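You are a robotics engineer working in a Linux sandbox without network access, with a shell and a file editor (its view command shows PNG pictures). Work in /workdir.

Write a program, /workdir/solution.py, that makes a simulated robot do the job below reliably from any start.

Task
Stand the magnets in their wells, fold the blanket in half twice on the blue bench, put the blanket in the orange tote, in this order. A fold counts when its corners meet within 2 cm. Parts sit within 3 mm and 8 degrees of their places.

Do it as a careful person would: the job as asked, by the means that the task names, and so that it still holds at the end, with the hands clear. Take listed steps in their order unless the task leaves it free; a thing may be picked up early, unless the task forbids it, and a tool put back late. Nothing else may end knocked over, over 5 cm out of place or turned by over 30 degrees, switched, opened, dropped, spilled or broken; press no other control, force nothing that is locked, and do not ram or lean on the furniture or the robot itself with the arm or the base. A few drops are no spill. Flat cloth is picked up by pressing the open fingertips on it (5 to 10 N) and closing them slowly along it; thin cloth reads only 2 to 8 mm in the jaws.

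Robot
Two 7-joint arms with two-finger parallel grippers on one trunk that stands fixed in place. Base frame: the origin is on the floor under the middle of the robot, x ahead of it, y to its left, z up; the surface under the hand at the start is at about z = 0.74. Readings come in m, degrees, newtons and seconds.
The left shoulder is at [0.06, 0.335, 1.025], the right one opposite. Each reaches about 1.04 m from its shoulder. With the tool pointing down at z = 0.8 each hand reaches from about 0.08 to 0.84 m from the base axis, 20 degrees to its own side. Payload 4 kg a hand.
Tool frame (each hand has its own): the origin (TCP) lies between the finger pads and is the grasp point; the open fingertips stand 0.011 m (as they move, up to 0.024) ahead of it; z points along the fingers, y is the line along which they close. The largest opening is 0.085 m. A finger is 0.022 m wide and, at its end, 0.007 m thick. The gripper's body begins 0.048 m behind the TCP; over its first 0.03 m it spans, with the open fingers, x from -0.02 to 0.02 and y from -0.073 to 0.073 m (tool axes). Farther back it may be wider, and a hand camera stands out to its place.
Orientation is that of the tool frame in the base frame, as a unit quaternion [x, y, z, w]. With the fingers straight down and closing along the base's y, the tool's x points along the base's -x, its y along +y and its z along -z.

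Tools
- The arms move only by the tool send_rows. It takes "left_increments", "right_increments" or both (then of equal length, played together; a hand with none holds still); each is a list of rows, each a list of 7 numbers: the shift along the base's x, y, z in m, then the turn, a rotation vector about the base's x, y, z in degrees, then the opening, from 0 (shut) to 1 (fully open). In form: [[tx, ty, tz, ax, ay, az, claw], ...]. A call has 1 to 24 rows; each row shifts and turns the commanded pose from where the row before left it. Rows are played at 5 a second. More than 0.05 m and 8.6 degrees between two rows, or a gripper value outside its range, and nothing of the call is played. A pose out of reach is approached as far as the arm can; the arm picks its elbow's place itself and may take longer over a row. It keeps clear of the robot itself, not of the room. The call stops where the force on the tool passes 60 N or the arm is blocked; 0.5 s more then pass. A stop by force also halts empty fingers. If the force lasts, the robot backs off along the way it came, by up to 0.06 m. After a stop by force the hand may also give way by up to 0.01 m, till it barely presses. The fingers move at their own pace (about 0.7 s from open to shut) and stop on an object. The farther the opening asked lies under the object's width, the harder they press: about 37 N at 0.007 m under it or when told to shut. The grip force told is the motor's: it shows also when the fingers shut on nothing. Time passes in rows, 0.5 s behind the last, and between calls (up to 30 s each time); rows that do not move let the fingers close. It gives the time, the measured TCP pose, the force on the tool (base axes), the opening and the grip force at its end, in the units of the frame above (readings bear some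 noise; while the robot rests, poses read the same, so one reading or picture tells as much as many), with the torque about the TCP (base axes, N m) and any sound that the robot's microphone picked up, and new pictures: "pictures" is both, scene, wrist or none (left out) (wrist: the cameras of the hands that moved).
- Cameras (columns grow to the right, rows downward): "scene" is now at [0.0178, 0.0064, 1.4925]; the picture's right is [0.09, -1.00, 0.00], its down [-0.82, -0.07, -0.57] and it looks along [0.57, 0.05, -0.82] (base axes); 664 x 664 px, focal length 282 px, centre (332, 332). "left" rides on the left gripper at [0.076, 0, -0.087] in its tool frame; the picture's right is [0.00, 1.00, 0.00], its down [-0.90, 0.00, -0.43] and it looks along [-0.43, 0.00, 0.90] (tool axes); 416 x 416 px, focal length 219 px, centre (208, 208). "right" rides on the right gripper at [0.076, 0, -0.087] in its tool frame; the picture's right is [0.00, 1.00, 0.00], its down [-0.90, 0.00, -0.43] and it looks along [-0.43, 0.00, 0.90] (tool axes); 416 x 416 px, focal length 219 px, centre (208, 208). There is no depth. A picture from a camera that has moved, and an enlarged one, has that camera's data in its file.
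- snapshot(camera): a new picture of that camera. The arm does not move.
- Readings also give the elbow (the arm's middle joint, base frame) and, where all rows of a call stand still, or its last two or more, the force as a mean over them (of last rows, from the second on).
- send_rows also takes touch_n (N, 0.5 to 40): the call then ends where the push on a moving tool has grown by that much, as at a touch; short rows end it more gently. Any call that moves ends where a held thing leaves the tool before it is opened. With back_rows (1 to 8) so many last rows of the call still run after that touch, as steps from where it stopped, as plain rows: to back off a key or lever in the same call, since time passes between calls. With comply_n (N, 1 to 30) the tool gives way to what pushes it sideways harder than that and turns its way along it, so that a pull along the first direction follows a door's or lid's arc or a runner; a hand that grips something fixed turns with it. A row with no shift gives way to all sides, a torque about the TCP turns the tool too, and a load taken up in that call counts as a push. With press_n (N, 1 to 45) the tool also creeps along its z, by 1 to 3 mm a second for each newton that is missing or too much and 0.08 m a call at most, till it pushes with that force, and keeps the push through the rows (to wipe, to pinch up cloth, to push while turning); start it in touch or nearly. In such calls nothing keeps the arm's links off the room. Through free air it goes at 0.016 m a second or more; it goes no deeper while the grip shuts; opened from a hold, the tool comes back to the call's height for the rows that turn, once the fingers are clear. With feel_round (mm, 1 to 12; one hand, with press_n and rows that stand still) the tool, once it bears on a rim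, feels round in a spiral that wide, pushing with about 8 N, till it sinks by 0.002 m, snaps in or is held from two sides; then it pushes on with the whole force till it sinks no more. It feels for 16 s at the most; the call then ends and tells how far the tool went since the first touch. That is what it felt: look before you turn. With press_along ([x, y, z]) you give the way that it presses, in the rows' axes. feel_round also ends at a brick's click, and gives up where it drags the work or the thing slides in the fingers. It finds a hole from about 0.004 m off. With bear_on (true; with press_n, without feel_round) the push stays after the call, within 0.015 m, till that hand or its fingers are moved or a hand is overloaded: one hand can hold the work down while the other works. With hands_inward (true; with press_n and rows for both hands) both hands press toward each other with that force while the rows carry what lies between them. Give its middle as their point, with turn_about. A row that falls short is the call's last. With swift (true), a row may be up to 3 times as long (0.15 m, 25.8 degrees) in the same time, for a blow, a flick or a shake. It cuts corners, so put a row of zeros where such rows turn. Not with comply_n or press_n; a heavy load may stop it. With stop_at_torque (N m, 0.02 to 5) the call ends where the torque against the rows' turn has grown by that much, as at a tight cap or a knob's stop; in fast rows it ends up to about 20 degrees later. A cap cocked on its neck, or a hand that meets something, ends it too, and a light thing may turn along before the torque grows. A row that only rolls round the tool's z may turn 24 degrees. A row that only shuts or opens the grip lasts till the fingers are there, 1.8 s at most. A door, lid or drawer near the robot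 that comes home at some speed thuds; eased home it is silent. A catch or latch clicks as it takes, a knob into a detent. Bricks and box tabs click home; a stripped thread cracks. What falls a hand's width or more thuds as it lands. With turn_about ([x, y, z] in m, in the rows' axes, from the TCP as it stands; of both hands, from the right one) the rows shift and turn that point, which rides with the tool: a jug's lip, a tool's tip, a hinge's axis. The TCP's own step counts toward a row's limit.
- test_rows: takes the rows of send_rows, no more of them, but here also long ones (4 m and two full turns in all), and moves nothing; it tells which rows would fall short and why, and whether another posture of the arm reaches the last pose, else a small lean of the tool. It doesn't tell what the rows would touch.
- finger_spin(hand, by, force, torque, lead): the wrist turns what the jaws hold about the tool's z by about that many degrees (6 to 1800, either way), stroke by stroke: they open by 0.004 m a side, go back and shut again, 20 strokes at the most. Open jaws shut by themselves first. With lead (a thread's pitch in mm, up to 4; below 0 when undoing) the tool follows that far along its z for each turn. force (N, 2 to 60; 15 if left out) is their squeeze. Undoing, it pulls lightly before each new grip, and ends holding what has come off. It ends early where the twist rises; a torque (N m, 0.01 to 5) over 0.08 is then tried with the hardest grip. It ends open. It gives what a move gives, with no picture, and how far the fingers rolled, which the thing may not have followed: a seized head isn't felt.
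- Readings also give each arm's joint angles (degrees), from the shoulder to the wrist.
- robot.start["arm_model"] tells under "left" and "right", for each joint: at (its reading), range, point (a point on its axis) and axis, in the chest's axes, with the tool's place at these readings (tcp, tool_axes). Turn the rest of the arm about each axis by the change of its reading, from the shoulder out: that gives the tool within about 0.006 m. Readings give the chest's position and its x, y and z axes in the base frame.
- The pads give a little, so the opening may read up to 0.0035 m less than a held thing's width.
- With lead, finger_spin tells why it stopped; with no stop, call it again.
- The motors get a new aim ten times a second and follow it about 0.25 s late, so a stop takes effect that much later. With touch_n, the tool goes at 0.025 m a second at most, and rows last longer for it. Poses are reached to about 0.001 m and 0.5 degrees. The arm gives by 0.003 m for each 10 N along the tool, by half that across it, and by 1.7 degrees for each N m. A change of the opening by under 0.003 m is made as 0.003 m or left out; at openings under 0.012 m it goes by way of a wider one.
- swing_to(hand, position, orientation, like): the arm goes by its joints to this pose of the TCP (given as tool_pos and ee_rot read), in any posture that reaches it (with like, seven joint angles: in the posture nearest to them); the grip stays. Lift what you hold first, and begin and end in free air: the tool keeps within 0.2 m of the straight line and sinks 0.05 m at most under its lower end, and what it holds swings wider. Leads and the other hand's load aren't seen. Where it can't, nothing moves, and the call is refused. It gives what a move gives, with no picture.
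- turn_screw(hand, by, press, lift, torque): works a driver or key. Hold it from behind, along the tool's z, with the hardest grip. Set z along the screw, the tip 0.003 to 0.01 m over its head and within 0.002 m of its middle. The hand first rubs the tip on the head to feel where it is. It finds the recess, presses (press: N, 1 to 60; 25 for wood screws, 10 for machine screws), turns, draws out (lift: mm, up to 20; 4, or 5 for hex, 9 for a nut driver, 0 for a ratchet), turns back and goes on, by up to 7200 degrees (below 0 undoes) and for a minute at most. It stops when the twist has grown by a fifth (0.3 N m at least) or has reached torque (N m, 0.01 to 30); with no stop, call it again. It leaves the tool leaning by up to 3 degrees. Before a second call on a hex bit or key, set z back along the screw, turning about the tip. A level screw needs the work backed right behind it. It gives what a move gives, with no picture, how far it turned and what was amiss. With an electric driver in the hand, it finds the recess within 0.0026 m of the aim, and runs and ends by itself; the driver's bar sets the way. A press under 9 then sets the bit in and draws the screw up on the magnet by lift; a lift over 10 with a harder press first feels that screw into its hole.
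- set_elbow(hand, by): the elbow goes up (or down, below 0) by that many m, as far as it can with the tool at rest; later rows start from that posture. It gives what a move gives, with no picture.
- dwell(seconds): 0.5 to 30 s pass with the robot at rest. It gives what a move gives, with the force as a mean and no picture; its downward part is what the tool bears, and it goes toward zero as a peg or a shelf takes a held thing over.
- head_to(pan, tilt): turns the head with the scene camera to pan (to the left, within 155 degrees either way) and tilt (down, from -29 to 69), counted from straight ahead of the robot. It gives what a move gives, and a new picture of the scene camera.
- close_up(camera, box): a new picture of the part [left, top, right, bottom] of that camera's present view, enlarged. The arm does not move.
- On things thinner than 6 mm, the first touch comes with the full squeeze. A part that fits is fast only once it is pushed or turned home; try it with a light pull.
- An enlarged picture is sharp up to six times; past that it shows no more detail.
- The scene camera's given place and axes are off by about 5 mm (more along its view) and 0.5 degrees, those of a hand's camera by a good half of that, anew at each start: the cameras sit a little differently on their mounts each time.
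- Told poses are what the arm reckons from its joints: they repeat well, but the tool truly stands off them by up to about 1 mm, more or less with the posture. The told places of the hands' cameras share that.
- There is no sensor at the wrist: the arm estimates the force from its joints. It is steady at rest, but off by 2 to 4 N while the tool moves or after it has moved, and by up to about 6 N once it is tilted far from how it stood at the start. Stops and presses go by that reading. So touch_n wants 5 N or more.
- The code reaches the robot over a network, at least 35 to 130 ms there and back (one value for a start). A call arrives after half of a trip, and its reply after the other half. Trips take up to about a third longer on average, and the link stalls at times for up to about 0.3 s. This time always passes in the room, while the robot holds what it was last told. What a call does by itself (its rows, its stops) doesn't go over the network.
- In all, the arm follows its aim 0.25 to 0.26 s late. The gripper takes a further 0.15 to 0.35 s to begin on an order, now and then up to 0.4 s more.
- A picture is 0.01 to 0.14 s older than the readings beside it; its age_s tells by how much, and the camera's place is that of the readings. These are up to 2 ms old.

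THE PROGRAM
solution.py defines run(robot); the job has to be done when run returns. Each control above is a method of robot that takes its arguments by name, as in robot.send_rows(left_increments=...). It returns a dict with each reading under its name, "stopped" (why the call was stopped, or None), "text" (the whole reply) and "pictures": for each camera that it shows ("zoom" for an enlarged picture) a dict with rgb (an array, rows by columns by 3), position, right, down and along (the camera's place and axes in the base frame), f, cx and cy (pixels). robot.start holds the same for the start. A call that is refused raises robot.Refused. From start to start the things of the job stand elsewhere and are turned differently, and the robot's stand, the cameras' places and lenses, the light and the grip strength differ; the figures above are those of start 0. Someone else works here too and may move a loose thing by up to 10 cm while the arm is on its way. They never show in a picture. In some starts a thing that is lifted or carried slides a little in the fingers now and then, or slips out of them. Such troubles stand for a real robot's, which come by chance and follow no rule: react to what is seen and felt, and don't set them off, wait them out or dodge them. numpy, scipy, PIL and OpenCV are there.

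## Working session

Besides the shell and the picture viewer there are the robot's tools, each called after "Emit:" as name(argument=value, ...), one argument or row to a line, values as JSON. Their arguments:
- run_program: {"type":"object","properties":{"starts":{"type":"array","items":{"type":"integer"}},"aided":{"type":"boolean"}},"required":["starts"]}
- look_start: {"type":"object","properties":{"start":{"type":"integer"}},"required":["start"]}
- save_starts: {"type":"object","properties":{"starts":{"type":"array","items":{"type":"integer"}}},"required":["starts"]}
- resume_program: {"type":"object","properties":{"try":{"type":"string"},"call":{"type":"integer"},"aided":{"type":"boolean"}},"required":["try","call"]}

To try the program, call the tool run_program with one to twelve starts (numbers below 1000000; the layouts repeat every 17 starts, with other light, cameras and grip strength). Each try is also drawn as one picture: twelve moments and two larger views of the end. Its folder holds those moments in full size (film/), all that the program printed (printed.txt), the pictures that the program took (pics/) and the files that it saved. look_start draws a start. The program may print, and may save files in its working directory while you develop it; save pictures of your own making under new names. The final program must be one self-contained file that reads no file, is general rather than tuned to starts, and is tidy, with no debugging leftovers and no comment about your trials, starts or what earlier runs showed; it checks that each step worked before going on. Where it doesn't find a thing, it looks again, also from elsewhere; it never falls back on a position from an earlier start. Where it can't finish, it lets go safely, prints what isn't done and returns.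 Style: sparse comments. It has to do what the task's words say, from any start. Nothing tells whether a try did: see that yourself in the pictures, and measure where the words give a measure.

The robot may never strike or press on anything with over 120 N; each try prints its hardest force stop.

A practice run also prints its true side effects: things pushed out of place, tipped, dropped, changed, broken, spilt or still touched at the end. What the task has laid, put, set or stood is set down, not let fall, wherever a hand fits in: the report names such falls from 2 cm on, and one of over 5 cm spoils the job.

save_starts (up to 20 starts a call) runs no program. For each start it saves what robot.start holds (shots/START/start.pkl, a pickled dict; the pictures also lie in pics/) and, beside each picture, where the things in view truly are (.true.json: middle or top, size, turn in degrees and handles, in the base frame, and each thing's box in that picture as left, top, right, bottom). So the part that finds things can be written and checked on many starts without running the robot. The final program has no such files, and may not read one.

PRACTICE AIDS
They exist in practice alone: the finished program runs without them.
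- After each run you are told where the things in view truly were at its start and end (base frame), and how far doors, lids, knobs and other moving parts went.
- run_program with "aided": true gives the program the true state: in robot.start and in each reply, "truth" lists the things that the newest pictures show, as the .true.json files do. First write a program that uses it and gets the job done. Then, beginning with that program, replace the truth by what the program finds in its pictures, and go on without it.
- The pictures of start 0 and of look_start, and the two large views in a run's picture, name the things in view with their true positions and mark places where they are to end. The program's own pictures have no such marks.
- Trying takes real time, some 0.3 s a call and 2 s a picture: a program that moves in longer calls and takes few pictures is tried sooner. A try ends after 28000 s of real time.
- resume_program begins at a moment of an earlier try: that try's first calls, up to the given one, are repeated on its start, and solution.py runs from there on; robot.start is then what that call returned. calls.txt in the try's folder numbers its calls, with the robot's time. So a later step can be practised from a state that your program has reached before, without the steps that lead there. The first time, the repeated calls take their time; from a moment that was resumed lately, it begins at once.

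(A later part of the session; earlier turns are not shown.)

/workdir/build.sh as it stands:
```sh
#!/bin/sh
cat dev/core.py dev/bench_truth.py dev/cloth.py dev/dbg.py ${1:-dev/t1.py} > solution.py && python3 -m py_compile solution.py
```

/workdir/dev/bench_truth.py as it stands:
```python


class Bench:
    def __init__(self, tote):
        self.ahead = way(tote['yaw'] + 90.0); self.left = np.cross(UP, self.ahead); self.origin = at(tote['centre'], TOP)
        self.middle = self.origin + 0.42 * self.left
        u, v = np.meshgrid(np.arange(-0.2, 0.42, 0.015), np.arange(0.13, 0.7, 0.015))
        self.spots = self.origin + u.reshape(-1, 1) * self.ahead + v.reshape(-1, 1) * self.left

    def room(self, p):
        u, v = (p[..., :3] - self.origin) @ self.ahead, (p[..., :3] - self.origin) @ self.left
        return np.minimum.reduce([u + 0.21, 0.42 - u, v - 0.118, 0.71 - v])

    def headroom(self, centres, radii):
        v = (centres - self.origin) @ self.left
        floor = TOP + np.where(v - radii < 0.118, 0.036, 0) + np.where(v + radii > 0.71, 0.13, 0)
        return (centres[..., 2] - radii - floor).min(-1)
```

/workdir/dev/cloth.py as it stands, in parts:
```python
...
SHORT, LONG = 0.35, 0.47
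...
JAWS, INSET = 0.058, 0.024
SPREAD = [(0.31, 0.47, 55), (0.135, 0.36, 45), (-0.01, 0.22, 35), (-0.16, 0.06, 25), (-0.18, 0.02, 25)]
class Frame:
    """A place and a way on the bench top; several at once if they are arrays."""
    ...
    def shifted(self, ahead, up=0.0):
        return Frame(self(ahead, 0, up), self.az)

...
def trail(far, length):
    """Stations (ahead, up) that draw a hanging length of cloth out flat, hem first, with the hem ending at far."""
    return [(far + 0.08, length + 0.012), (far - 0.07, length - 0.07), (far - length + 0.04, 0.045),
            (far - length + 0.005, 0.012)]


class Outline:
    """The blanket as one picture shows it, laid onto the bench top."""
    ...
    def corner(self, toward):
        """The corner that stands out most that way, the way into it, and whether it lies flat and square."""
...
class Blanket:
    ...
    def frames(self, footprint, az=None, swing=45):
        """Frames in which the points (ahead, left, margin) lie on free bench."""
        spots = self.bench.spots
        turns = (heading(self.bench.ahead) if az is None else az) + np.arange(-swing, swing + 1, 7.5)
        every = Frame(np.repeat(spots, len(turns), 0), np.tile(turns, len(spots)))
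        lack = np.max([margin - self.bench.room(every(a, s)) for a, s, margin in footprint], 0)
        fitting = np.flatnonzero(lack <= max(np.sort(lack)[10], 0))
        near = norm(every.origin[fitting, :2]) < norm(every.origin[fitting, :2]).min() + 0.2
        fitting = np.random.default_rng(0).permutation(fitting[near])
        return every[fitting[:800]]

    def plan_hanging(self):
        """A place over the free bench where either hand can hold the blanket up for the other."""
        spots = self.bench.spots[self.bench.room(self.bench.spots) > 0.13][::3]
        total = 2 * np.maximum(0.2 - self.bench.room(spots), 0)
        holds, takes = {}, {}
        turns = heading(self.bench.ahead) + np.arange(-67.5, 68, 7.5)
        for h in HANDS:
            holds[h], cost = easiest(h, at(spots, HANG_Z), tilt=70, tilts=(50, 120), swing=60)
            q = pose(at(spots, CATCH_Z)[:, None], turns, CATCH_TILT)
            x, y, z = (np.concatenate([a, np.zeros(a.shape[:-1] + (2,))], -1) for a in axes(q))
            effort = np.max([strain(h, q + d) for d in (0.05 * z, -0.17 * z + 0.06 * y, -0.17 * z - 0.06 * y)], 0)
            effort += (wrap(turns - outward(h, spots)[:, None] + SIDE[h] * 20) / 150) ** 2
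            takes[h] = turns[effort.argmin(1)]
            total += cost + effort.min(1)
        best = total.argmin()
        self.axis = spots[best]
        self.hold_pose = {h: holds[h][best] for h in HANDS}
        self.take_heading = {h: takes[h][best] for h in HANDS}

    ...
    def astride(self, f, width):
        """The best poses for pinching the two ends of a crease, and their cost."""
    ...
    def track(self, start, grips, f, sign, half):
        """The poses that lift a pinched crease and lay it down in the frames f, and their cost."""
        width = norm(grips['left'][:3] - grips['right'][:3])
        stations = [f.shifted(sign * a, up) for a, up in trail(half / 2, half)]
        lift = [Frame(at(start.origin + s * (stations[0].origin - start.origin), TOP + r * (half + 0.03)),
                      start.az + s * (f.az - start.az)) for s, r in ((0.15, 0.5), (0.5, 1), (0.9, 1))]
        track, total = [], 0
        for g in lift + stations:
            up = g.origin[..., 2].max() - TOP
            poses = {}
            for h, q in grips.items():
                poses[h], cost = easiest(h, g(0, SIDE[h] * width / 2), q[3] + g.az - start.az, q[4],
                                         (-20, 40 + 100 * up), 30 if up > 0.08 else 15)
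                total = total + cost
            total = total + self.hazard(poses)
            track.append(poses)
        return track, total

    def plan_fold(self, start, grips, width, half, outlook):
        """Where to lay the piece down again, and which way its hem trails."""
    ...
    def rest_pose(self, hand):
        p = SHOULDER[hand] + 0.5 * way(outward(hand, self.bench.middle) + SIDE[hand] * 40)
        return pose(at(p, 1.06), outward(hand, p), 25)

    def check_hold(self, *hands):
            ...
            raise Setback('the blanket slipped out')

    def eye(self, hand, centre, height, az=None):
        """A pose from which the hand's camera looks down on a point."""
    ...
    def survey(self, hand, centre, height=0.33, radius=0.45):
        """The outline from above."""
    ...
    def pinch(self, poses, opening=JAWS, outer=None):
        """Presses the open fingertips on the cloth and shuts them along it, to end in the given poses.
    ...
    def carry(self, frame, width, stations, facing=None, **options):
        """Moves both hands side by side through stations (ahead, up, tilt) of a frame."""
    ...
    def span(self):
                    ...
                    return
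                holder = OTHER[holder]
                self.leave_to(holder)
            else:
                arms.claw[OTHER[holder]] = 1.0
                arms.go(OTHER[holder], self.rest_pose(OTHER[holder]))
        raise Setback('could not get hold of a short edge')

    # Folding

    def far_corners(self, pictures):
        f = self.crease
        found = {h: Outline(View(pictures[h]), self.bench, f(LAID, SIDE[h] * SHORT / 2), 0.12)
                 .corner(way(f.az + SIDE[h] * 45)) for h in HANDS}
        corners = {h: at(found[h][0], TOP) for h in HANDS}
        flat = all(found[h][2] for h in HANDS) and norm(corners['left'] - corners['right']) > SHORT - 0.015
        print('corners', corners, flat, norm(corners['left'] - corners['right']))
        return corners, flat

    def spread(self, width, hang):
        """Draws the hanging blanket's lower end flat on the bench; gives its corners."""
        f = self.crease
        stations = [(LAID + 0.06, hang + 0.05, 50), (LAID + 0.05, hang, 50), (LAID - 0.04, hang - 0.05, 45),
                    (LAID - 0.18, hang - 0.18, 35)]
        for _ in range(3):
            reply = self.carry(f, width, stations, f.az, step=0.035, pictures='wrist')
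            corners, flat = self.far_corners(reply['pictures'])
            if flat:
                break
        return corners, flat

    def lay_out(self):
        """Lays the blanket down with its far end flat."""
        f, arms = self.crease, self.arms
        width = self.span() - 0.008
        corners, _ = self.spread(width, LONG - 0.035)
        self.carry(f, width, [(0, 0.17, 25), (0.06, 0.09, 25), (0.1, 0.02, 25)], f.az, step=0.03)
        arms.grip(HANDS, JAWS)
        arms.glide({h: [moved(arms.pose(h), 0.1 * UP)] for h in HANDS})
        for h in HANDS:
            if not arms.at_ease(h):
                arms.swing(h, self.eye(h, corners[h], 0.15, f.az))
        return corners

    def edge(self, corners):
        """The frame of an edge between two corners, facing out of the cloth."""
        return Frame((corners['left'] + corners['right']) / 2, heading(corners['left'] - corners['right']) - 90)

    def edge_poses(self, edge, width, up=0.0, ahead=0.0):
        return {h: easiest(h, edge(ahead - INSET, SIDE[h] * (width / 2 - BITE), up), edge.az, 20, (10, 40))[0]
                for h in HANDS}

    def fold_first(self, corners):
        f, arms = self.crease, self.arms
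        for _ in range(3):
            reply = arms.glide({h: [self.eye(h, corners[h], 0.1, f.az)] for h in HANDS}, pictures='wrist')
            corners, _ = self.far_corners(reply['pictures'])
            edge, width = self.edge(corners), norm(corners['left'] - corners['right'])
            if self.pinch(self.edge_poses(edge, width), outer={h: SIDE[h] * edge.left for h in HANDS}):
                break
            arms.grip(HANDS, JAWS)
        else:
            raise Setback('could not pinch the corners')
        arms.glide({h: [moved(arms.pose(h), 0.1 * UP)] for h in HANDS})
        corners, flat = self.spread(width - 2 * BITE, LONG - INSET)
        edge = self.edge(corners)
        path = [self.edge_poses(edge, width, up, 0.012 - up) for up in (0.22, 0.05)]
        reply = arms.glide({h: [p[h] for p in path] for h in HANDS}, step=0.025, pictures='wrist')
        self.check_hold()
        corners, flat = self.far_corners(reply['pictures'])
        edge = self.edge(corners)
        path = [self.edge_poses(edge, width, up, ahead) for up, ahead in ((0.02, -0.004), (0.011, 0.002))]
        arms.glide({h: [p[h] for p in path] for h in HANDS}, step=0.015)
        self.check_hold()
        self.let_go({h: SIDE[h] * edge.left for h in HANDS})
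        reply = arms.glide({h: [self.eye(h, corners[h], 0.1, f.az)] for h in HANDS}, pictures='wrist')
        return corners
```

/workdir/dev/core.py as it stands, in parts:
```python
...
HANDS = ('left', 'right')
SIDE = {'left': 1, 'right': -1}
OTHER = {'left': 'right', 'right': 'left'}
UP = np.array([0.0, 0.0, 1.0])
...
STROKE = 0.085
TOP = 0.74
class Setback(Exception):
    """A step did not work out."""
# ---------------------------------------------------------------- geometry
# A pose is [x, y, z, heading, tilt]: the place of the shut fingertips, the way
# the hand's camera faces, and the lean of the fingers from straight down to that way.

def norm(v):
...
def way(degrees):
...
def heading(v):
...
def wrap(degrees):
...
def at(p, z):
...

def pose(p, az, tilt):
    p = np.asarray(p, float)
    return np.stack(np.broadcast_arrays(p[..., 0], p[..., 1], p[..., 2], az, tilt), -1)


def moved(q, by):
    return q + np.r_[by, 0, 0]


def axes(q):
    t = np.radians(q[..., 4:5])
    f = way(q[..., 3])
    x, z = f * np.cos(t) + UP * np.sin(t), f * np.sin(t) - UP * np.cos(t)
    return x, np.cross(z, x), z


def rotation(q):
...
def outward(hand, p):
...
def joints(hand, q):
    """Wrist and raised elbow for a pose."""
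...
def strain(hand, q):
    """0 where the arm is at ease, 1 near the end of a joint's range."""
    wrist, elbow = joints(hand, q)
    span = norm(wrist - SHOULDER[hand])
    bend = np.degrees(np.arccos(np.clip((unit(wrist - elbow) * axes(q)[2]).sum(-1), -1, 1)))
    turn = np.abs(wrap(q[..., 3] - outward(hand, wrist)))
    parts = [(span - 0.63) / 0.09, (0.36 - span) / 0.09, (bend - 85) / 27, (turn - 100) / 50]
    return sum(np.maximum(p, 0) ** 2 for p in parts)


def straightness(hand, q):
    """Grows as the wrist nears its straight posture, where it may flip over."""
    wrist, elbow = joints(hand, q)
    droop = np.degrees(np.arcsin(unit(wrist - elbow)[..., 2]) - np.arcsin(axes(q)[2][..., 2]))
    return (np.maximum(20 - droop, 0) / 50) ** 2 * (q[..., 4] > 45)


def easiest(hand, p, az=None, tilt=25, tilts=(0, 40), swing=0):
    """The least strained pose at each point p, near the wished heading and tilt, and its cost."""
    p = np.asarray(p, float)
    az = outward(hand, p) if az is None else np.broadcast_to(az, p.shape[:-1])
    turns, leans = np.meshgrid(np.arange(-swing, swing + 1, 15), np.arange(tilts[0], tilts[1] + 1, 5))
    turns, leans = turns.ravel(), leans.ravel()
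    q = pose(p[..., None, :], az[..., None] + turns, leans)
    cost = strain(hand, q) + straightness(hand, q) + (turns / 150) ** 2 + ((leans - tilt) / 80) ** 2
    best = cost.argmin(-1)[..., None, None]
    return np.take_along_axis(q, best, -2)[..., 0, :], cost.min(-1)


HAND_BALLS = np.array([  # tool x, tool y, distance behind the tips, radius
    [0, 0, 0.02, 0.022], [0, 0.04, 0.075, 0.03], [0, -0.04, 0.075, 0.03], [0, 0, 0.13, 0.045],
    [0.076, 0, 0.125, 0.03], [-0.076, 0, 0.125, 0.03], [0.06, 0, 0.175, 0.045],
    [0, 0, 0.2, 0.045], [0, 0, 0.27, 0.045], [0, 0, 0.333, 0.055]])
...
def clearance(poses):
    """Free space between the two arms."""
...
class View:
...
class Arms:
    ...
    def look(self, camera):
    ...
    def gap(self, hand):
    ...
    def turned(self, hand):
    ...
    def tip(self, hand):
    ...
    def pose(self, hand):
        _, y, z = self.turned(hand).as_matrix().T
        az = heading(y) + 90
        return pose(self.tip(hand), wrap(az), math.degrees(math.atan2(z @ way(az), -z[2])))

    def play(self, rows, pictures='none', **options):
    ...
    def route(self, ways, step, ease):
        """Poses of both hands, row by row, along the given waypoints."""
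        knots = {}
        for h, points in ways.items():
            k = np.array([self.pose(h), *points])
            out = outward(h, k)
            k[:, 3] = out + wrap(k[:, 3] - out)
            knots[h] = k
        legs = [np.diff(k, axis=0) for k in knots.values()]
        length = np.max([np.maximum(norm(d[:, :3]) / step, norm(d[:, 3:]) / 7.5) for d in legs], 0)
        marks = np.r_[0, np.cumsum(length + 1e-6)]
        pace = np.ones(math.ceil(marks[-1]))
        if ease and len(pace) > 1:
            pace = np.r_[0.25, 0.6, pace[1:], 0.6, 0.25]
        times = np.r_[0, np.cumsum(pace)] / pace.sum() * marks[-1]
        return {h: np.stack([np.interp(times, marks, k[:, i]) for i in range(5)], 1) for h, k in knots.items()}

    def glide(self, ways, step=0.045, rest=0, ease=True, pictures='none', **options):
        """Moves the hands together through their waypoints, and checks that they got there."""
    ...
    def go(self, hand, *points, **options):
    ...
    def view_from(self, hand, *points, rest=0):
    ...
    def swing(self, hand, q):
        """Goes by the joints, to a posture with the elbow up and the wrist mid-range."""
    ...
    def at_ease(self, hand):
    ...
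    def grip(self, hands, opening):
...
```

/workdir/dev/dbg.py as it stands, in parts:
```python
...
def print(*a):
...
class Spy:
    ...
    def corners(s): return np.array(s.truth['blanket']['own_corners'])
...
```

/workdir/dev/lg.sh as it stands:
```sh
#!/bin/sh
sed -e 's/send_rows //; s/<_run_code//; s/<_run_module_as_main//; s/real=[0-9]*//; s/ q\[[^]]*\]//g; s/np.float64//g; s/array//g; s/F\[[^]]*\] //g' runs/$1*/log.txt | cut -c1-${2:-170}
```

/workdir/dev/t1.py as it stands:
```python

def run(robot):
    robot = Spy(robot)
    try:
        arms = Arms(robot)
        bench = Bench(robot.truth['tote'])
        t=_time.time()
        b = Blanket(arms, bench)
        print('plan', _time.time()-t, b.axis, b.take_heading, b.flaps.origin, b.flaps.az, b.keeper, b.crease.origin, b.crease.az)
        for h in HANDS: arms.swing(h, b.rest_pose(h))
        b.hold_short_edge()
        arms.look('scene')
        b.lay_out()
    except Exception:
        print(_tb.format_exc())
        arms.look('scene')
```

```bash
cd /workdir; python3 - <<'EOF'
s=open('dev/core.py').read()
def rep(a,b):
    global s
    assert s.count(a)==1,(a,s.count(a))
    s=s.replace(a,b)
rep('''# A pose is [x, y, z, heading, tilt]: the place of the shut fingertips, the way
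# the hand's camera faces, and the lean of the fingers from straight down to that way.''',
'''# A pose is [x, y, z, heading, tilt, bank]: the place of the shut fingertips, the way the hand's
# camera faces, and how far the fingers point from straight down to that way and to its right.''')
rep('''def pose(p, az, tilt):
    p = np.asarray(p, float)
    return np.stack(np.broadcast_arrays(p[..., 0], p[..., 1], p[..., 2], az, tilt), -1)''','''def pose(p, az, tilt, bank=0):
    p = np.asarray(p, float)
    return np.stack(np.broadcast_arrays(p[..., 0], p[..., 1], p[..., 2], az, tilt, bank), -1)''')
rep("return q + np.r_[by, 0, 0]","return q + np.concatenate([by, np.zeros_like(by)], -1)")
rep('''    t = np.radians(q[..., 4:5])
    f = way(q[..., 3])
    x, z = f * np.cos(t) + UP * np.sin(t), f * np.sin(t) - UP * np.cos(t)
''','''    t, b = np.radians(q[..., 4:5]), np.radians(q[..., 5:6])
    f, down = way(q[..., 3]), way(q[..., 3] - 90) * np.sin(b) - UP * np.cos(b)
    x, z = f * np.cos(t) - down * np.sin(t), f * np.sin(t) + down * np.cos(t)
''')
rep('''    parts = [(span - 0.63) / 0.09, (0.36 - span) / 0.09, (bend - 85) / 27, (turn - 100) / 50]
''','''    parts = [(span - 0.63) / 0.09, (span - 0.7) / 0.01, (0.36 - span) / 0.09, (bend - 85) / 27, (turn - 100) / 50]
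''')
a=s.index('def straightness'); b=s.index('HAND_BALLS =')
s=s[:a]+'''def straightness(hand, q):
    """Grows as the wrist nears its straight posture, where it may flip over."""
    wrist, elbow = joints(hand, q)
    out = way(outward(hand, wrist))
    fore, tool = (np.degrees(np.arctan2((v * out).sum(-1), -v[..., 2])) for v in (wrist - elbow, axes(q)[2]))
    return (np.maximum(20 - (fore - tool), 0) / 50) ** 2


def easiest(hand, p, az=None, tilt=25, tilts=(0, 40), swing=0, bank=0):
    """The least strained pose at each point p, near the wished heading and tilt, and its cost."""
    p = np.asarray(p, float)
    az = outward(hand, p) if az is None else np.broadcast_to(az, p.shape[:-1])
    grid = np.meshgrid(np.arange(-swing, swing + 1, 15), np.arange(tilts[0], tilts[1] + 1, 10 if bank else 5),
                       np.arange(-bank, bank + 1, 15))
    turns, leans, banks = (a.ravel() for a in grid)
    q = pose(p[..., None, :], az[..., None] + turns, leans, banks)
    cost = strain(hand, q) + straightness(hand, q) + (turns / 150) ** 2 + ((leans - tilt) / 80) ** 2 + (banks / 100) ** 2
    best = cost.argmin(-1)[..., None, None]
    return np.take_along_axis(q, best, -2)[..., 0, :], cost.min(-1)


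'''+s[b:]
rep('''        _, y, z = self.turned(hand).as_matrix().T
        az = heading(y) + 90
        return pose(self.tip(hand), wrap(az), math.degrees(math.atan2(z @ way(az), -z[2])))''','''        x, y, z = self.turned(hand).as_matrix().T
        az = heading(y) + 90
        tilt = math.degrees(math.atan2(z @ way(az), x @ way(az)))
        return pose(self.tip(hand), wrap(az), tilt, math.degrees(math.asin(y[2])))''')
rep("for i in range(5)], 1)","for i in range(6)], 1)")
open('dev/core.py','w').write(s)

s=open('dev/cloth.py').read()
rep('''            x, y, z = (np.concatenate([a, np.zeros(a.shape[:-1] + (2,))], -1) for a in axes(q))
            effort = np.max([strain(h, q + d) for d in''','''            _, y, z = axes(q)
            effort = np.max([strain(h, moved(q, d)) for d in''')
rep('''q[3] + g.az - start.az, q[4],
                                         (-20, 40 + 100 * up), 30 if up > 0.08 else 15)''','''q[3] + g.az - start.az, q[4],
                                         (-20, 40 + 60 * up), bank=15 * min(int(up / 0.03), 3))''')
rep("return every[fitting[:800]]","return every[fitting[:500]]")
a=s.index('    # Folding')
s=s[:a]+'''    # Folding

    def lay_out(self):
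        """Draws the hanging blanket out flat on the bench and lets go."""
        arms, f = self.arms, self.sheet
        self.carry(f, self.span() - 0.008, SPREAD, step=0.035)
        arms.grip(HANDS, JAWS)
        arms.glide({h: [moved(arms.pose(h), 0.1 * UP)] for h in HANDS})

    def stand_back(self, hand):
        arms = self.arms
        arms.claw[hand] = 1.0
        if arms.at_ease(hand):
            arms.go(hand, self.rest_pose(hand))
        else:
            arms.swing(hand, self.rest_pose(hand))

    def inspect(self, centre, height):
        """The outline from above, by the hand that gets there more easily."""
        arms = self.arms
        hand = min(HANDS, key=lambda h: easiest(h, at(centre, TOP + height), tilts=(0, 70))[1])
        if clearance({hand: self.eye(hand, centre, height), OTHER[hand]: arms.pose(OTHER[hand])}) < 0.15:
            self.stand_back(OTHER[hand])
        if not arms.at_ease(hand):
            arms.swing(hand, self.eye(hand, centre, height))
        return self.survey(hand, centre, height)

    def crease(self, outlines, f, length, ends):
        """The crease and the cloth's width, from the corners at one or both ends of the piece."""
        found = {h: [outlines[h].corner(way(f.az + SIDE[h] * (90 - 45 * e))) for e in ends] for h in HANDS}
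        sides = {h: at(np.mean([c[0] for c in found[h]], 0), TOP) for h in HANDS}
        across = sides['left'] - sides['right']
        f = Frame((sides['left'] + sides['right']) / 2, f.az + wrap(heading(across) - 90 - f.az))
        print('crease', [(c[0][:2], c[2]) for h in HANDS for c in found[h]], norm(across))
        return f.shifted(-np.mean(ends) * length / 2), norm(across), all(c[2] for h in HANDS for c in found[h])

    def fold(self, outline, f, length, width, ends, outlook):
        """Lifts the piece by its crease, so that the halves hang together, and lays it down again."""
        arms = self.arms
        f, seen, square = self.crease({h: outline for h in HANDS}, f, length, ends)
        grips = self.astride(f, seen)[0]
        for h in HANDS:
            arms.claw[h] = 1.0
        hover = length * 0.3
        for h in sorted(HANDS, key=lambda h: norm(arms.tip(h) - f.origin)):
            if not arms.at_ease(h):
                arms.swing(h, moved(grips[h], hover * UP))
        pictures = arms.glide({h: [moved(grips[h], hover * UP)] for h in HANDS}, pictures='wrist')['pictures']
        outlines = {h: Outline(View(pictures[h]), self.bench, f.origin) for h in HANDS}
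        f, seen, square = self.crease(outlines, f, length, ends)
        grips = self.astride(f, seen)[0]
        g, sign = self.plan_fold(f, grips, width, length / 2, outlook)
        if not self.pinch(grips, 0.07):
            raise Setback('could not pinch the crease')
        print('gaps', [arms.gap(h) for h in HANDS])
        track = self.track(f, grips, g, sign, length / 2)[0]
        arms.glide({h: [p[h] for p in track[:4]] for h in HANDS}, step=0.035, rest=2, pictures='scene')
        self.check_hold()
        arms.glide({h: [p[h] for p in track[4:]] for h in HANDS}, step=0.03)
        self.check_hold()
        arms.grip(HANDS, 0.04)
        back = -sign * 0.025 * g.ahead
        arms.glide({h: [moved(arms.pose(h), back + up * UP) for up in (0.02, 0.07)] for h in HANDS}, step=0.03)
        return g, sign

    def handle(self, f, hinge):
        """The best pose of the right hand for pinching the packet's closed short side, and its cost."""
        spot = f(0, hinge * (LONG / 4 - 0.016))
        q, cost = zip(*(easiest('right', spot, f.az + turn, 10, (-20, 40)) for turn in (0, 180)))
        return np.where((cost[0] < cost[1])[..., None], *q), np.minimum(*cost)

    def put_away(self, f, hinge):
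        arms, tote = self.arms, Frame(self.bench.origin + 0.0275 * self.bench.ahead, heading(self.bench.ahead))
        self.stand_back('left')
        q = self.handle(f, hinge)[0]
        q = moved(q, -0.02 * hinge * f.left)
        if not self.pinch({'right': q}, outer={'right': hinge * f.left}):
            raise Setback('could not pinch the packet')
        print('gap', arms.gap('right'))
        length = LONG / 2 - 0.02
        tracks = [[easiest('right', tote(a, 0, up + 0.006), tote.az + turn, 10, (-20, 30), bank=15 * min(int(up / 0.03), 3))
                   for a, up in trail(LONG / 4, length)] for turn in (90, -90)]
        track = [p for p, _ in min(tracks, key=lambda t: sum(c for _, c in t))]
        lifted = easiest('right', at(f.origin, TOP + length + 0.08), q[3], q[4], (-20, 60), bank=45)[0]
        arms.go('right', lifted, moved(track[0], 0.06 * UP), step=0.035, rest=3, pictures='scene')
        arms.go('right', *track, step=0.03, pictures='both')
        arms.grip(['right'], 0.04)
        arms.go('right', *(moved(arms.pose('right'), -0.015 * tote.ahead + up * UP) for up in (0.02, 0.1)), step=0.03)
        arms.claw['right'] = 1.0
        arms.view_from('right', self.eye('right', tote.origin, 0.2))

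    def fold_twice(self):
        f = self.sheet
        outline = self.inspect(f(0.08), 0.3)
        f, sign = self.fold(outline, f, LONG, SHORT, [1], lambda g: 2 * self.across(g).min(0))
        outline = self.inspect(f.origin, 0.22)
        turn = (90, -90)[self.across(f).argmin()]
        hinge = sign * turn // 90
        f, sign = self.fold(outline, Frame(f.origin, f.az + turn), SHORT, LONG / 2, [1, -1],
                            lambda g: 2 * self.handle(g, hinge)[1])
        outline = self.inspect(f.origin, 0.18)
        f, seen, square = self.crease({h: outline for h in HANDS}, f, SHORT / 2, [1, -1])
        return f, hinge
'''
open('dev/cloth.py','w').write(s)
EOF
python3 - <<'EOF'
exec(open('/workdir/dev/core.py').read())
q=np.array([.5,0,1,30,25,20.]); R=rotation(q)
x,y,z=R.as_matrix().T; az=heading(y)+90
print(az, math.degrees(math.atan2(z @ way(az), x @ way(az))), math.degrees(math.asin(y[2])), z)
EOF
sed -i "s/'%.2f(%d,%d)'%(\(.*\),p\[h\]\[4\])/'%.2f(%d,%d,%d)'%(\1,p[h][4],p[h][5])/" dev/chk_plan.py; python3 dev/chk_plan.py 2 4 15 9
```

```text
29.999999999999993 25.000000000000004 20.000000000000004 [ 0.52098591 -0.05713754 -0.85165074]
===== 2
sheet 1.0441175361502977
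  sheet [0.06 0.42] -22.5
       l 0.67(0,80,0) 0.62(0,50,0) 0.53(0,35,0) 0.46(0,20,0) 0.47(0,15,0)
       r 0.67(0,80,0) 0.63(0,55,0) 0.63(0,35,0) 0.60(0,25,0) 0.59(0,25,0)
       clr [0.19 0.19 0.17 0.16 0.16]
fold 1.7098823979796234
  fold1 [0.01 0.33] 0.0 1 [27.2   0.25]
       l 0.63(63,20,0) 0.60(64,20,15) 0.60(74,20,30) 0.65(89,20,30) 0.65(88,10,30) 0.57(94,20,15) 0.50(94,20,0) 0.46(94,20,0)
       r 0.63(29,30,0) 0.62(38,40,0) 0.64(54,50,15) 0.64(58,30,45) 0.65(63,30,45) 0.63(62,30,15) 0.57(60,30,0) 0.54(58,30,0)
       clr [0.13 0.16 0.17 0.13 0.15 0.13 0.13 0.13]
fold 0.6320464553667384
  fold2 -90.0 [-0.    0.46] -45.0 1 6.6s
       l 0.61(7,10,0) 0.58(14,20,0) 0.61(22,20,15) 0.64(41,20,15) 0.64(46,20,15) 0.62(37,10,0) 0.57(32,10,0) 0.54(29,10,0)
       r 0.65(-66,40,0) 0.63(-56,40,0) 0.62(-32,40,0) 0.62(-3,40,0) 0.62(4,40,0) 0.62(-10,40,0) 0.63(-15,40,0) 0.64(-18,40,0)
       clr [0.05 0.05 0.05 0.05 0.05 0.06 0.06 0.06]
===== 4
sheet 0.07563785456602873
  sheet [0.01 0.36] 90.0
       l 0.61(0,55,0) 0.58(0,45,0) 0.59(0,35,0) 0.63(0,30,0) 0.63(0,30,0)
       r 0.63(0,65,0) 0.58(0,45,0) 0.49(0,35,0) 0.47(0,20,0) 0.48(0,15,0)
       clr [0.16 0.15 0.12 0.11 0.1 ]
fold 16.50692514931162
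  fold1 [0.03 0.43] 37.5 1 [  0.66 121.34]
       l 0.63(12,20,0) 0.61(-1,30,0) 0.65(-31,40,-15) 0.69(-62,40,-45) 0.73(-67,30,-45) 0.65(-64,30,-30) 0.61(-57,20,-15) 0.63(-61,25,0)
       r 0.60(-34,10,0) 0.61(-45,20,0) 0.63(-66,30,-15) 0.65(-86,20,-30) 0.58(-87,10,-45) 0.58(-87,10,-15) 0.51(-87,10,0) 0.47(-87,10,0)
       clr [0.12 0.13 0.13 0.16 0.15 0.15 0.12 0.13]
fold 0.3371976613453419
  fold2 127.5 [0.01 0.4 ] 67.5 -1 5.7s
       l 0.69(58,40,0) 0.61(45,40,15) 0.61(27,40,0) 0.57(-1,40,0) 0.56(-8,40,0) 0.59(-23,40,0) 0.61(-28,40,0) 0.63(-31,40,0)
       r 0.62(-6,10,0) 0.61(-13,10,0) 0.58(-30,10,0) 0.51(-48,10,0) 0.48(-52,10,0) 0.57(-61,10,0) 0.62(-64,10,0) 0.63(-68,15,0)
       clr [0.05 0.06 0.06 0.06 0.06 0.06 0.06 0.05]
===== 15
sheet 0.10908295472719463
  sheet [-0.    0.42] -90.0
       l 0.64(0,65,0) 0.62(0,45,0) 0.57(0,35,0) 0.56(0,25,0) 0.56(0,25,0)
       r 0.41(0,55,0) 0.43(0,45,0) 0.50(0,35,0) 0.63(0,25,0) 0.62(0,30,0)
       clr [0.14 0.1  0.08 0.08 0.1 ]
fold 2.2203730150726213
  fold1 [0.01 0.37] -30.0 1 [1.3  0.48]
       l 0.62(17,20,0) 0.62(29,30,0) 0.62(43,30,30) 0.62(69,20,45) 0.63(78,20,45) 0.62(77,20,15) 0.55(76,20,0) 0.51(76,20,0)
       r 0.57(-59,20,0) 0.55(-43,20,0) 0.58(-3,20,0) 0.61(43,30,0) 0.64(53,30,0) 0.55(38,20,0) 0.45(26,20,0) 0.46(20,15,0)
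       clr [0.06 0.03 0.11 0.15 0.15 0.11 0.11 0.09]
fold 1.2576290169517463
  fold2 -120.0 [0.03 0.46] -90.0 -1 5.3s
       l 0.60(-8,20,0) 0.60(-7,20,0) 0.61(-5,20,0) 0.61(-3,20,0) 0.60(-2,20,0) 0.59(12,20,0) 0.60(18,20,0) 0.61(21,20,0)
       r 0.67(-92,40,0) 0.62(-89,40,-15) 0.60(-79,40,-30) 0.64(-67,40,-30) 0.65(-64,40,-30) 0.62(-63,40,0) 0.56(-60,40,0) 0.54(-56,35,0)
       clr [0.04 0.04 0.05 0.06 0.06 0.05 0.05 0.04]
===== 9
sheet 0.009357626390451353
  sheet [0.06 0.36] 90.0
       l 0.39(0,55,0) 0.40(0,45,0) 0.46(0,35,0) 0.59(0,25,0) 0.61(0,25,0)
       r 0.63(0,55,0) 0.55(0,45,0) 0.49(0,35,0) 0.50(0,20,0) 0.50(0,20,0)
       clr [0.16 0.11 0.09 0.09 0.09]
fold 0.5232951896351106
  fold1 [0.04 0.39] 67.5 1 [5.37 0.03]
       l 0.56(62,10,0) 0.55(56,10,0) 0.55(38,10,0) 0.50(15,10,0) 0.49(8,10,0) 0.49(28,10,0) 0.52(41,10,0) 0.54(43,10,0)
       r 0.59(-17,10,0) 0.63(-22,10,0) 0.62(-31,20,-15) 0.62(-52,30,-15) 0.63(-56,30,-15) 0.63(-43,10,0) 0.52(-33,10,0) 0.50(-30,10,0)
       clr [0.06 0.04 0.08 0.06 0.06 0.09 0.09 0.09]
fold 0.09634691726036684
  fold2 -22.5 [0.07 0.42] -7.5 -1 5.2s
       l 0.60(-85,20,0) 0.58(-82,20,0) 0.55(-76,20,0) 0.48(-68,20,0) 0.45(-66,20,0) 0.56(-72,20,0) 0.61(-74,20,0) 0.63(-77,25,0)
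       r 0.37(65,20,0) 0.38(66,20,0) 0.40(69,20,0) 0.38(71,20,0) 0.36(72,20,0) 0.46(78,20,0) 0.51(79,20,0) 0.54(80,20,0)
       clr [0.07 0.07 0.07 0.07 0.07 0.07 0.07 0.08]
```

```bash
cd /workdir; sed -i 's/bank=15 \* min(int(up \/ 0.03), 3))$/bank=15 * min(int(up \/ 0.03), 4))/' dev/cloth.py; grep -n "bank=15" dev/cloth.py; python3 dev/chk_plan.py 4 | tail -9; cat > dev/t3.py <<'EOF'

def run(robot):
    robot = Spy(robot)
    try:
        arms = Arms(robot)
        arms.look('scene')
        bench = Bench(dict(centre=[0.52,-0.265,0.756], yaw=-90))
        b = Blanket(arms, bench)
        arms.claw = {h: 0 for h in HANDS}
        b.sheet = f = Frame(np.array([0.61, 0.11, TOP]), 0.0)
        b.carry(f, b.span() - 0.008, SPREAD, step=0.035)
        arms.grip(HANDS, JAWS)
        arms.glide({h: [moved(arms.pose(h), 0.025 * UP), moved(arms.pose(h), 0.12 * UP + 0.12 * f.ahead)] for h in HANDS})
        b.put_away(*b.fold_twice())
    except Exception:
        print(_tb.format_exc())
        arms.look('scene')
EOF
./build.sh dev/t3.py
```

```text
164:                                         (-20, 40 + 60 * up), bank=15 * min(int(up / 0.03), 4))
497:        tracks = [[easiest('right', tote(a, 0, up + 0.006), tote.az + turn, 10, (-20, 30), bank=15 * min(int(up / 0.03), 4))
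  fold1 [0.01 0.37] 30.0 1 [ 0.34 94.31]
       l 0.63(12,20,0) 0.61(-1,30,0) 0.65(-34,40,-15) 0.66(-60,30,-60) 0.69(-65,20,-60) 0.65(-69,30,-30) 0.61(-62,20,-15) 0.64(-66,25,0)
       r 0.60(-34,10,0) 0.60(-45,20,0) 0.63(-62,20,-15) 0.61(-83,10,-30) 0.61(-90,10,-30) 0.61(-90,10,0) 0.45(-91,10,0) 0.41(-91,10,0)
       clr [0.12 0.13 0.16 0.16 0.13 0.16 0.12 0.13]
fold 0.34772224347588204
  fold2 120.0 [0.04 0.34] 67.5 -1 6.4s
       l 0.67(54,40,0) 0.60(42,40,15) 0.62(27,40,0) 0.61(2,40,0) 0.61(-3,40,0) 0.62(-17,40,0) 0.64(-23,40,0) 0.65(-25,40,0)
       r 0.57(-10,10,0) 0.56(-15,10,0) 0.55(-27,10,0) 0.50(-40,10,0) 0.49(-43,10,0) 0.56(-54,10,0) 0.60(-58,10,0) 0.63(-60,10,0)
       clr [0.06 0.06 0.06 0.06 0.06 0.06 0.06 0.06]
```

Emit:
resume_program(
  try="007_start1",
  call=73,
  aided=true,
)

```text
start 1: the program ran to its end; ended at 267 s after 12 calls; force stops 0; side effects: spark blanket is still touched; picture: runs/018_start1/film.png
truly, at the start (base frame, m): magnet middle [0.575, -0.422, 0.757], turned 58.0 degrees; magnet middle [0.352, -0.42, 0.757], turned 84.0 degrees; magnet middle [0.464, -0.437, 0.757], turned -59.0 degrees; magnet middle [0.646, -0.451, 0.757], turned -143.0 degrees; magnet middle [0.78, -0.303, 0.757], turned -150.0 degrees; blanket middle [0.621, 0.149, 0.76], its own corners [[0.463, 0.176, 0.741], [0.582, 0.106, 0.741], [0.682, 0.225, 0.746], [0.626, 0.102, 0.741]], 23% lying open; blue bench top [0.625, 0.234, 0.74], turned 90.0 degrees; orange tote top [0.548, -0.265, 0.744], turned -90.0 degrees; spool washer middle [0.56, -0.585, 0.745], turned -90.0 degrees; small wire spool middle [0.45, -0.628, 0.769], turned -90.0 degrees; tote middle [0.52, -0.265, 0.756], turned -90.0 degrees; brake disc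 middle [0.56, -0.66, 0.745], turned -90.0 degrees; brake spring middle [0.61, -0.725, 0.75], turned -90.0 degrees; wing nut middle [0.61, -0.795, 0.75], turned -90.0 degrees
truly, at the end (base frame, m): magnet middle [0.575, -0.422, 0.757], turned 58.0 degrees; magnet middle [0.352, -0.42, 0.757], turned 84.0 degrees; magnet middle [0.464, -0.437, 0.757], turned -59.0 degrees; magnet middle [0.646, -0.451, 0.757], turned -143.0 degrees; magnet middle [0.78, -0.303, 0.757], turned -150.0 degrees; blanket middle [0.588, 0.123, 0.743], its own corners [[0.806, -0.042, 0.741], [0.789, 0.314, 0.744], [0.476, 0.264, 0.761], [0.461, -0.052, 0.753]], 80% lying open; blue bench top [0.625, 0.234, 0.74], turned 90.0 degrees; orange tote top [0.548, -0.265, 0.744], turned -90.0 degrees; firebrick liner middle [0.64, 0.474, 0.803], turned -90.0 degrees; flue top middle [0.5, 0.497, 0.75], turned -90.0 degrees; liner comb middle [0.64, 0.5, 0.752], turned -90.0 degrees; firebrick liner middle [0.64, 0.526, 0.803], turned -90.0 degrees; tote middle [0.52, -0.265, 0.756], turned -90.0 degrees; fire grate middle [0.38, 0.5, 0.752], turned 0.0 degrees; burner foot plate middle [0.525, 0.675, 0.746], turned -90.0 degrees
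```

```bash
cd /workdir; sh dev/lg.sh 018 200 | tail -n +7; ls runs/018_start1/pics/*.png | xargs -n1 basename | tr '\n' ' '
```

```text
     c [[0.816, -0.043, 0.741], [0.808, 0.314, 0.744], [0.458, 0.233, 0.752], [0.422, -0.043, 0.787]] open 0.85 top 0.792
[4] grip t=231.7   | l [0.43  0.255 0.76 ] gap 0.0585 g0.1 | r [ 0.431 -0.036  0.76 ] gap 0.0575 g0.1
     c [[0.816, -0.043, 0.741], [0.808, 0.314, 0.744], [0.461, 0.268, 0.76], [0.417, -0.014, 0.802]] open 0.87 top 0.802
[5] _run_code t=233.6   | l [0.551 0.255 0.88 ] gap 0.0585 g0.0 | r [ 0.551 -0.037  0.881] gap 0.0575 g0.0
     c [[0.816, -0.043, 0.741], [0.808, 0.314, 0.744], [0.461, 0.268, 0.76], [0.43, -0.047, 0.753]] open 0.87 top 0.769
[6] swing_to swing<stand_back<inspect t=242.7   | r [ 0.557 -0.276  1.06 ] gap 0.0575 g0.0
[7] view_from<survey<inspect t=245.0  left | l [0.661 0.12  1.04 ] gap 0.0853 g0.1
## crease [(([0.811, 0.311]), True), (([ 0.816, -0.038]), True)] 0.34996965016889847
[8] fold<fold_twice t=248.7  right+left | l [0.577 0.284 0.881] gap 0.0853 g0.1 | r [ 0.581 -0.018  0.881] gap 0.0853 g0.1
## crease [(([0.808, 0.31 ]), True), (([ 0.812, -0.038]), True)] 0.3475412245327026
## fold 0.3250699515533243
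[9] pinch<fold<fold_twice t=254.7   | l [0.573 0.283 0.748] gap 0.0704 g0.0 | r [ 0.577 -0.016  0.748] gap 0.0704 g0.0
[10] pinch<fold<fold_twice t=265.6   | l [0.575 0.283 0.743] gap 0.0054 g3.8 | r [ 0.578 -0.015  0.744] gap 0.0075 g6.6
     c [[0.805, -0.043, 0.741], [0.789, 0.314, 0.744], [0.478, 0.269, 0.76], [0.451, -0.048, 0.753]] open 0.8 top 0.769
[11] pinch<fold<fold_twice t=266.6   | l [0.573 0.283 0.763] gap 0.0 g22.2 | r [ 0.576 -0.016  0.761] gap 0.002 g22.5
     > stopped in row 3 (left hand): the held thing left the tool; the commanded pose is now the measured one
     c [[0.806, -0.042, 0.741], [0.789, 0.314, 0.744], [0.476, 0.265, 0.761], [0.462, -0.05, 0.752]] open 0.8 top 0.772
## Traceback (most recent call last):
  File "solution.py", line 891, in run
    b.put_away(*b.fold_twice())
                ~~~~~~~~~~~~^^
  File "solution.py", line 836, in fold_twice
    f, sign = self.fold(outline, f, LONG, SHORT, [1], lambda g: 2 * self.across(g).min(0))
              ~~~~~~~~~^^^^^^^^^^^^^^^^^^^^^^^^^^^^^^^^^^^^^^^^^^^^^^^^^^^^^^^^^^^^^^^^^^^
  File "solution.py", line 795, in fold
    raise Setback('could not pinch the crease')
<run_path>.Setback: could not pinch the crease

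[12] snapshot look t=None  scene
     c [[0.806, -0.042, 0.741], [0.789, 0.314, 0.744], [0.476, 0.264, 0.761], [0.46, -0.052, 0.754]] open 0.8 top 0.772
099_scene.png 100_scene.png 107_left.png 109_left.png 109_right.png 114_scene.png 
```

```bash
cd /workdir; cat > dev/t4.py <<'EOF'

def trial(b, arms, robot, opening, press, lift, tilts, n=10, inset=0.024):
    c = robot.corners()
    farc = c[np.argsort(-c[:, 0])[:2]]; farc = farc[np.argsort(-farc[:, 1])]
    e = Frame(at(farc.mean(0), TOP), heading(farc[0] - farc[1]) - 90)
    f = Frame(e(-LONG / 2), e.az)
    q = {h: pose(f(0, SIDE[h] * (0.177 - inset)), f.az - SIDE[h] * 90, t) for h, t in zip(HANDS, tilts)}
    for h in HANDS: arms.claw[h] = opening / STROKE
    arms.glide({h: [moved(q[h], 0.04 * UP), moved(q[h], 0.004 * UP)] for h in HANDS})
    arms.play({h: [[0, 0, 0, 0, 0, 0, opening / STROKE]] * 2 for h in HANDS}, press_n=press, press_along=[0, 0, -1])
    c0 = robot.corners(); t0 = arms.now['time']
    share = np.r_[np.linspace(1, 0, n + 1)[1:], 0]
    arms.play({h: [[0, 0, lift, 0, 0, 0, s * opening / STROKE] for s in share] for h in HANDS}, press_n=press, press_along=[0, 0, -1])
    c1 = robot.corners(); t1 = arms.now['time']
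    for h in HANDS: arms.claw[h] = 0
    arms.play({h: [[0, 0, 0.012, 0, 0, 0, 0]] * 2 + [[0] * 7] for h in HANDS})
    d = (c1 - c0) @ f.ahead
    print('TRIAL', opening, press, lift, tilts, n, 'left', np.round([-d[1], d[2]], 3), 'right', np.round([-d[0], d[3]], 3), 'gaps', [arms.gap(h) for h in HANDS], 'dt', round(t1 - t0, 1))
    arms.glide({h: [moved(q[h], 0.012 * UP)] for h in HANDS})
    arms.grip(HANDS, 0.085)
    # smooth: press the shut fingers on either side and drag outward
    arms.glide({h: [moved(q[h], 0.05 * UP)] for h in HANDS})

def run(robot):
    robot = Spy(robot)
    try:
        arms = Arms(robot)
        arms.look('scene')
        bench = Bench(dict(centre=[0.52,-0.265,0.756], yaw=-90))
        b = Blanket(arms, bench)
        arms.claw = {h: 0 for h in HANDS}
        b.sheet = f = Frame(np.array([0.63, 0.11, TOP]), 0.0)
        b.carry(f, b.span() - 0.008, SPREAD[:3] + [(-0.17, 0.05, 25), (-0.21, 0.015, 25)], step=0.035)
        arms.grip(HANDS, JAWS)
        arms.glide({h: [moved(arms.pose(h), 0.025 * UP), moved(arms.pose(h), 0.12 * UP + 0.14 * f.ahead)] for h in HANDS})
        arms.swing('right', pose(f(0, -0.15, 0.12), 90, 20))
        arms.go('left', pose(f(0, 0.15, 0.12), -90, 20))
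        trial(b, arms, robot, 0.085, 8, 0, (0, 25))
        trial(b, arms, robot, 0.085, 8, 0.001, (0, 25))
        trial(b, arms, robot, 0.085, 4, 0, (0, 25))
        trial(b, arms, robot, 0.085, 8, 0, (25, 0), n=4)
        trial(b, arms, robot, 0.085, 12, 0, (25, 0))
        arms.look('scene')
    except Exception:
        print(_tb.format_exc())
        arms.look('scene')
EOF
./build.sh dev/t4.py
```

```text
(no output)
```

Emit:
resume_program(
  try="007_start1",
  call=73,
  aided=true,
)

```text
start 1: the program ran to its end; ended at 343 s after 43 calls; force stops 0; side effects: none; picture: runs/019_start1/film.png
truly, at the start (base frame, m): magnet middle [0.575, -0.422, 0.757], turned 58.0 degrees; magnet middle [0.352, -0.42, 0.757], turned 84.0 degrees; magnet middle [0.464, -0.437, 0.757], turned -59.0 degrees; magnet middle [0.646, -0.451, 0.757], turned -143.0 degrees; magnet middle [0.78, -0.303, 0.757], turned -150.0 degrees; blanket middle [0.621, 0.149, 0.76], its own corners [[0.463, 0.176, 0.741], [0.582, 0.106, 0.741], [0.682, 0.225, 0.746], [0.626, 0.102, 0.741]], 23% lying open; blue bench top [0.625, 0.234, 0.74], turned 90.0 degrees; orange tote top [0.548, -0.265, 0.744], turned -90.0 degrees; spool washer middle [0.56, -0.585, 0.745], turned -90.0 degrees; small wire spool middle [0.45, -0.628, 0.769], turned -90.0 degrees; tote middle [0.52, -0.265, 0.756], turned -90.0 degrees; brake disc middle [0.56, -0.66, 0.745], turned -90.0 degrees; brake spring middle [0.61, -0.725, 0.75], turned -90.0 degrees; wing nut middle [0.61, -0.795, 0.75], turned -90.0 degrees
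truly, at the end (base frame, m): magnet middle [0.575, -0.422, 0.757], turned 58.0 degrees; magnet middle [0.352, -0.42, 0.757], turned 84.0 degrees; magnet middle [0.464, -0.437, 0.757], turned -59.0 degrees; magnet middle [0.646, -0.451, 0.757], turned -143.0 degrees; magnet middle [0.78, -0.303, 0.757], turned -150.0 degrees; blanket middle [0.51, 0.14, 0.746], its own corners [[0.688, -0.014, 0.741], [0.625, 0.336, 0.744], [0.444, 0.305, 0.77], [0.456, -0.026, 0.759]], 51% lying open; blue bench top [0.625, 0.234, 0.74], turned 90.0 degrees; orange tote top [0.548, -0.265, 0.744], turned -90.0 degrees; flue top middle [0.5, 0.497, 0.75], turned -90.0 degrees; fire grate middle [0.38, 0.5, 0.752], turned 0.0 degrees; tote middle [0.52, -0.265, 0.756], turned -90.0 degrees; firebrick liner middle [0.64, 0.474, 0.803], turned -90.0 degrees; liner comb middle [0.64, 0.5, 0.752], turned -90.0 degrees; firebrick liner middle [0.64, 0.526, 0.803], turned -90.0 degrees; burner foot plate middle [0.525, 0.675, 0.746], turned -90.0 degrees
```

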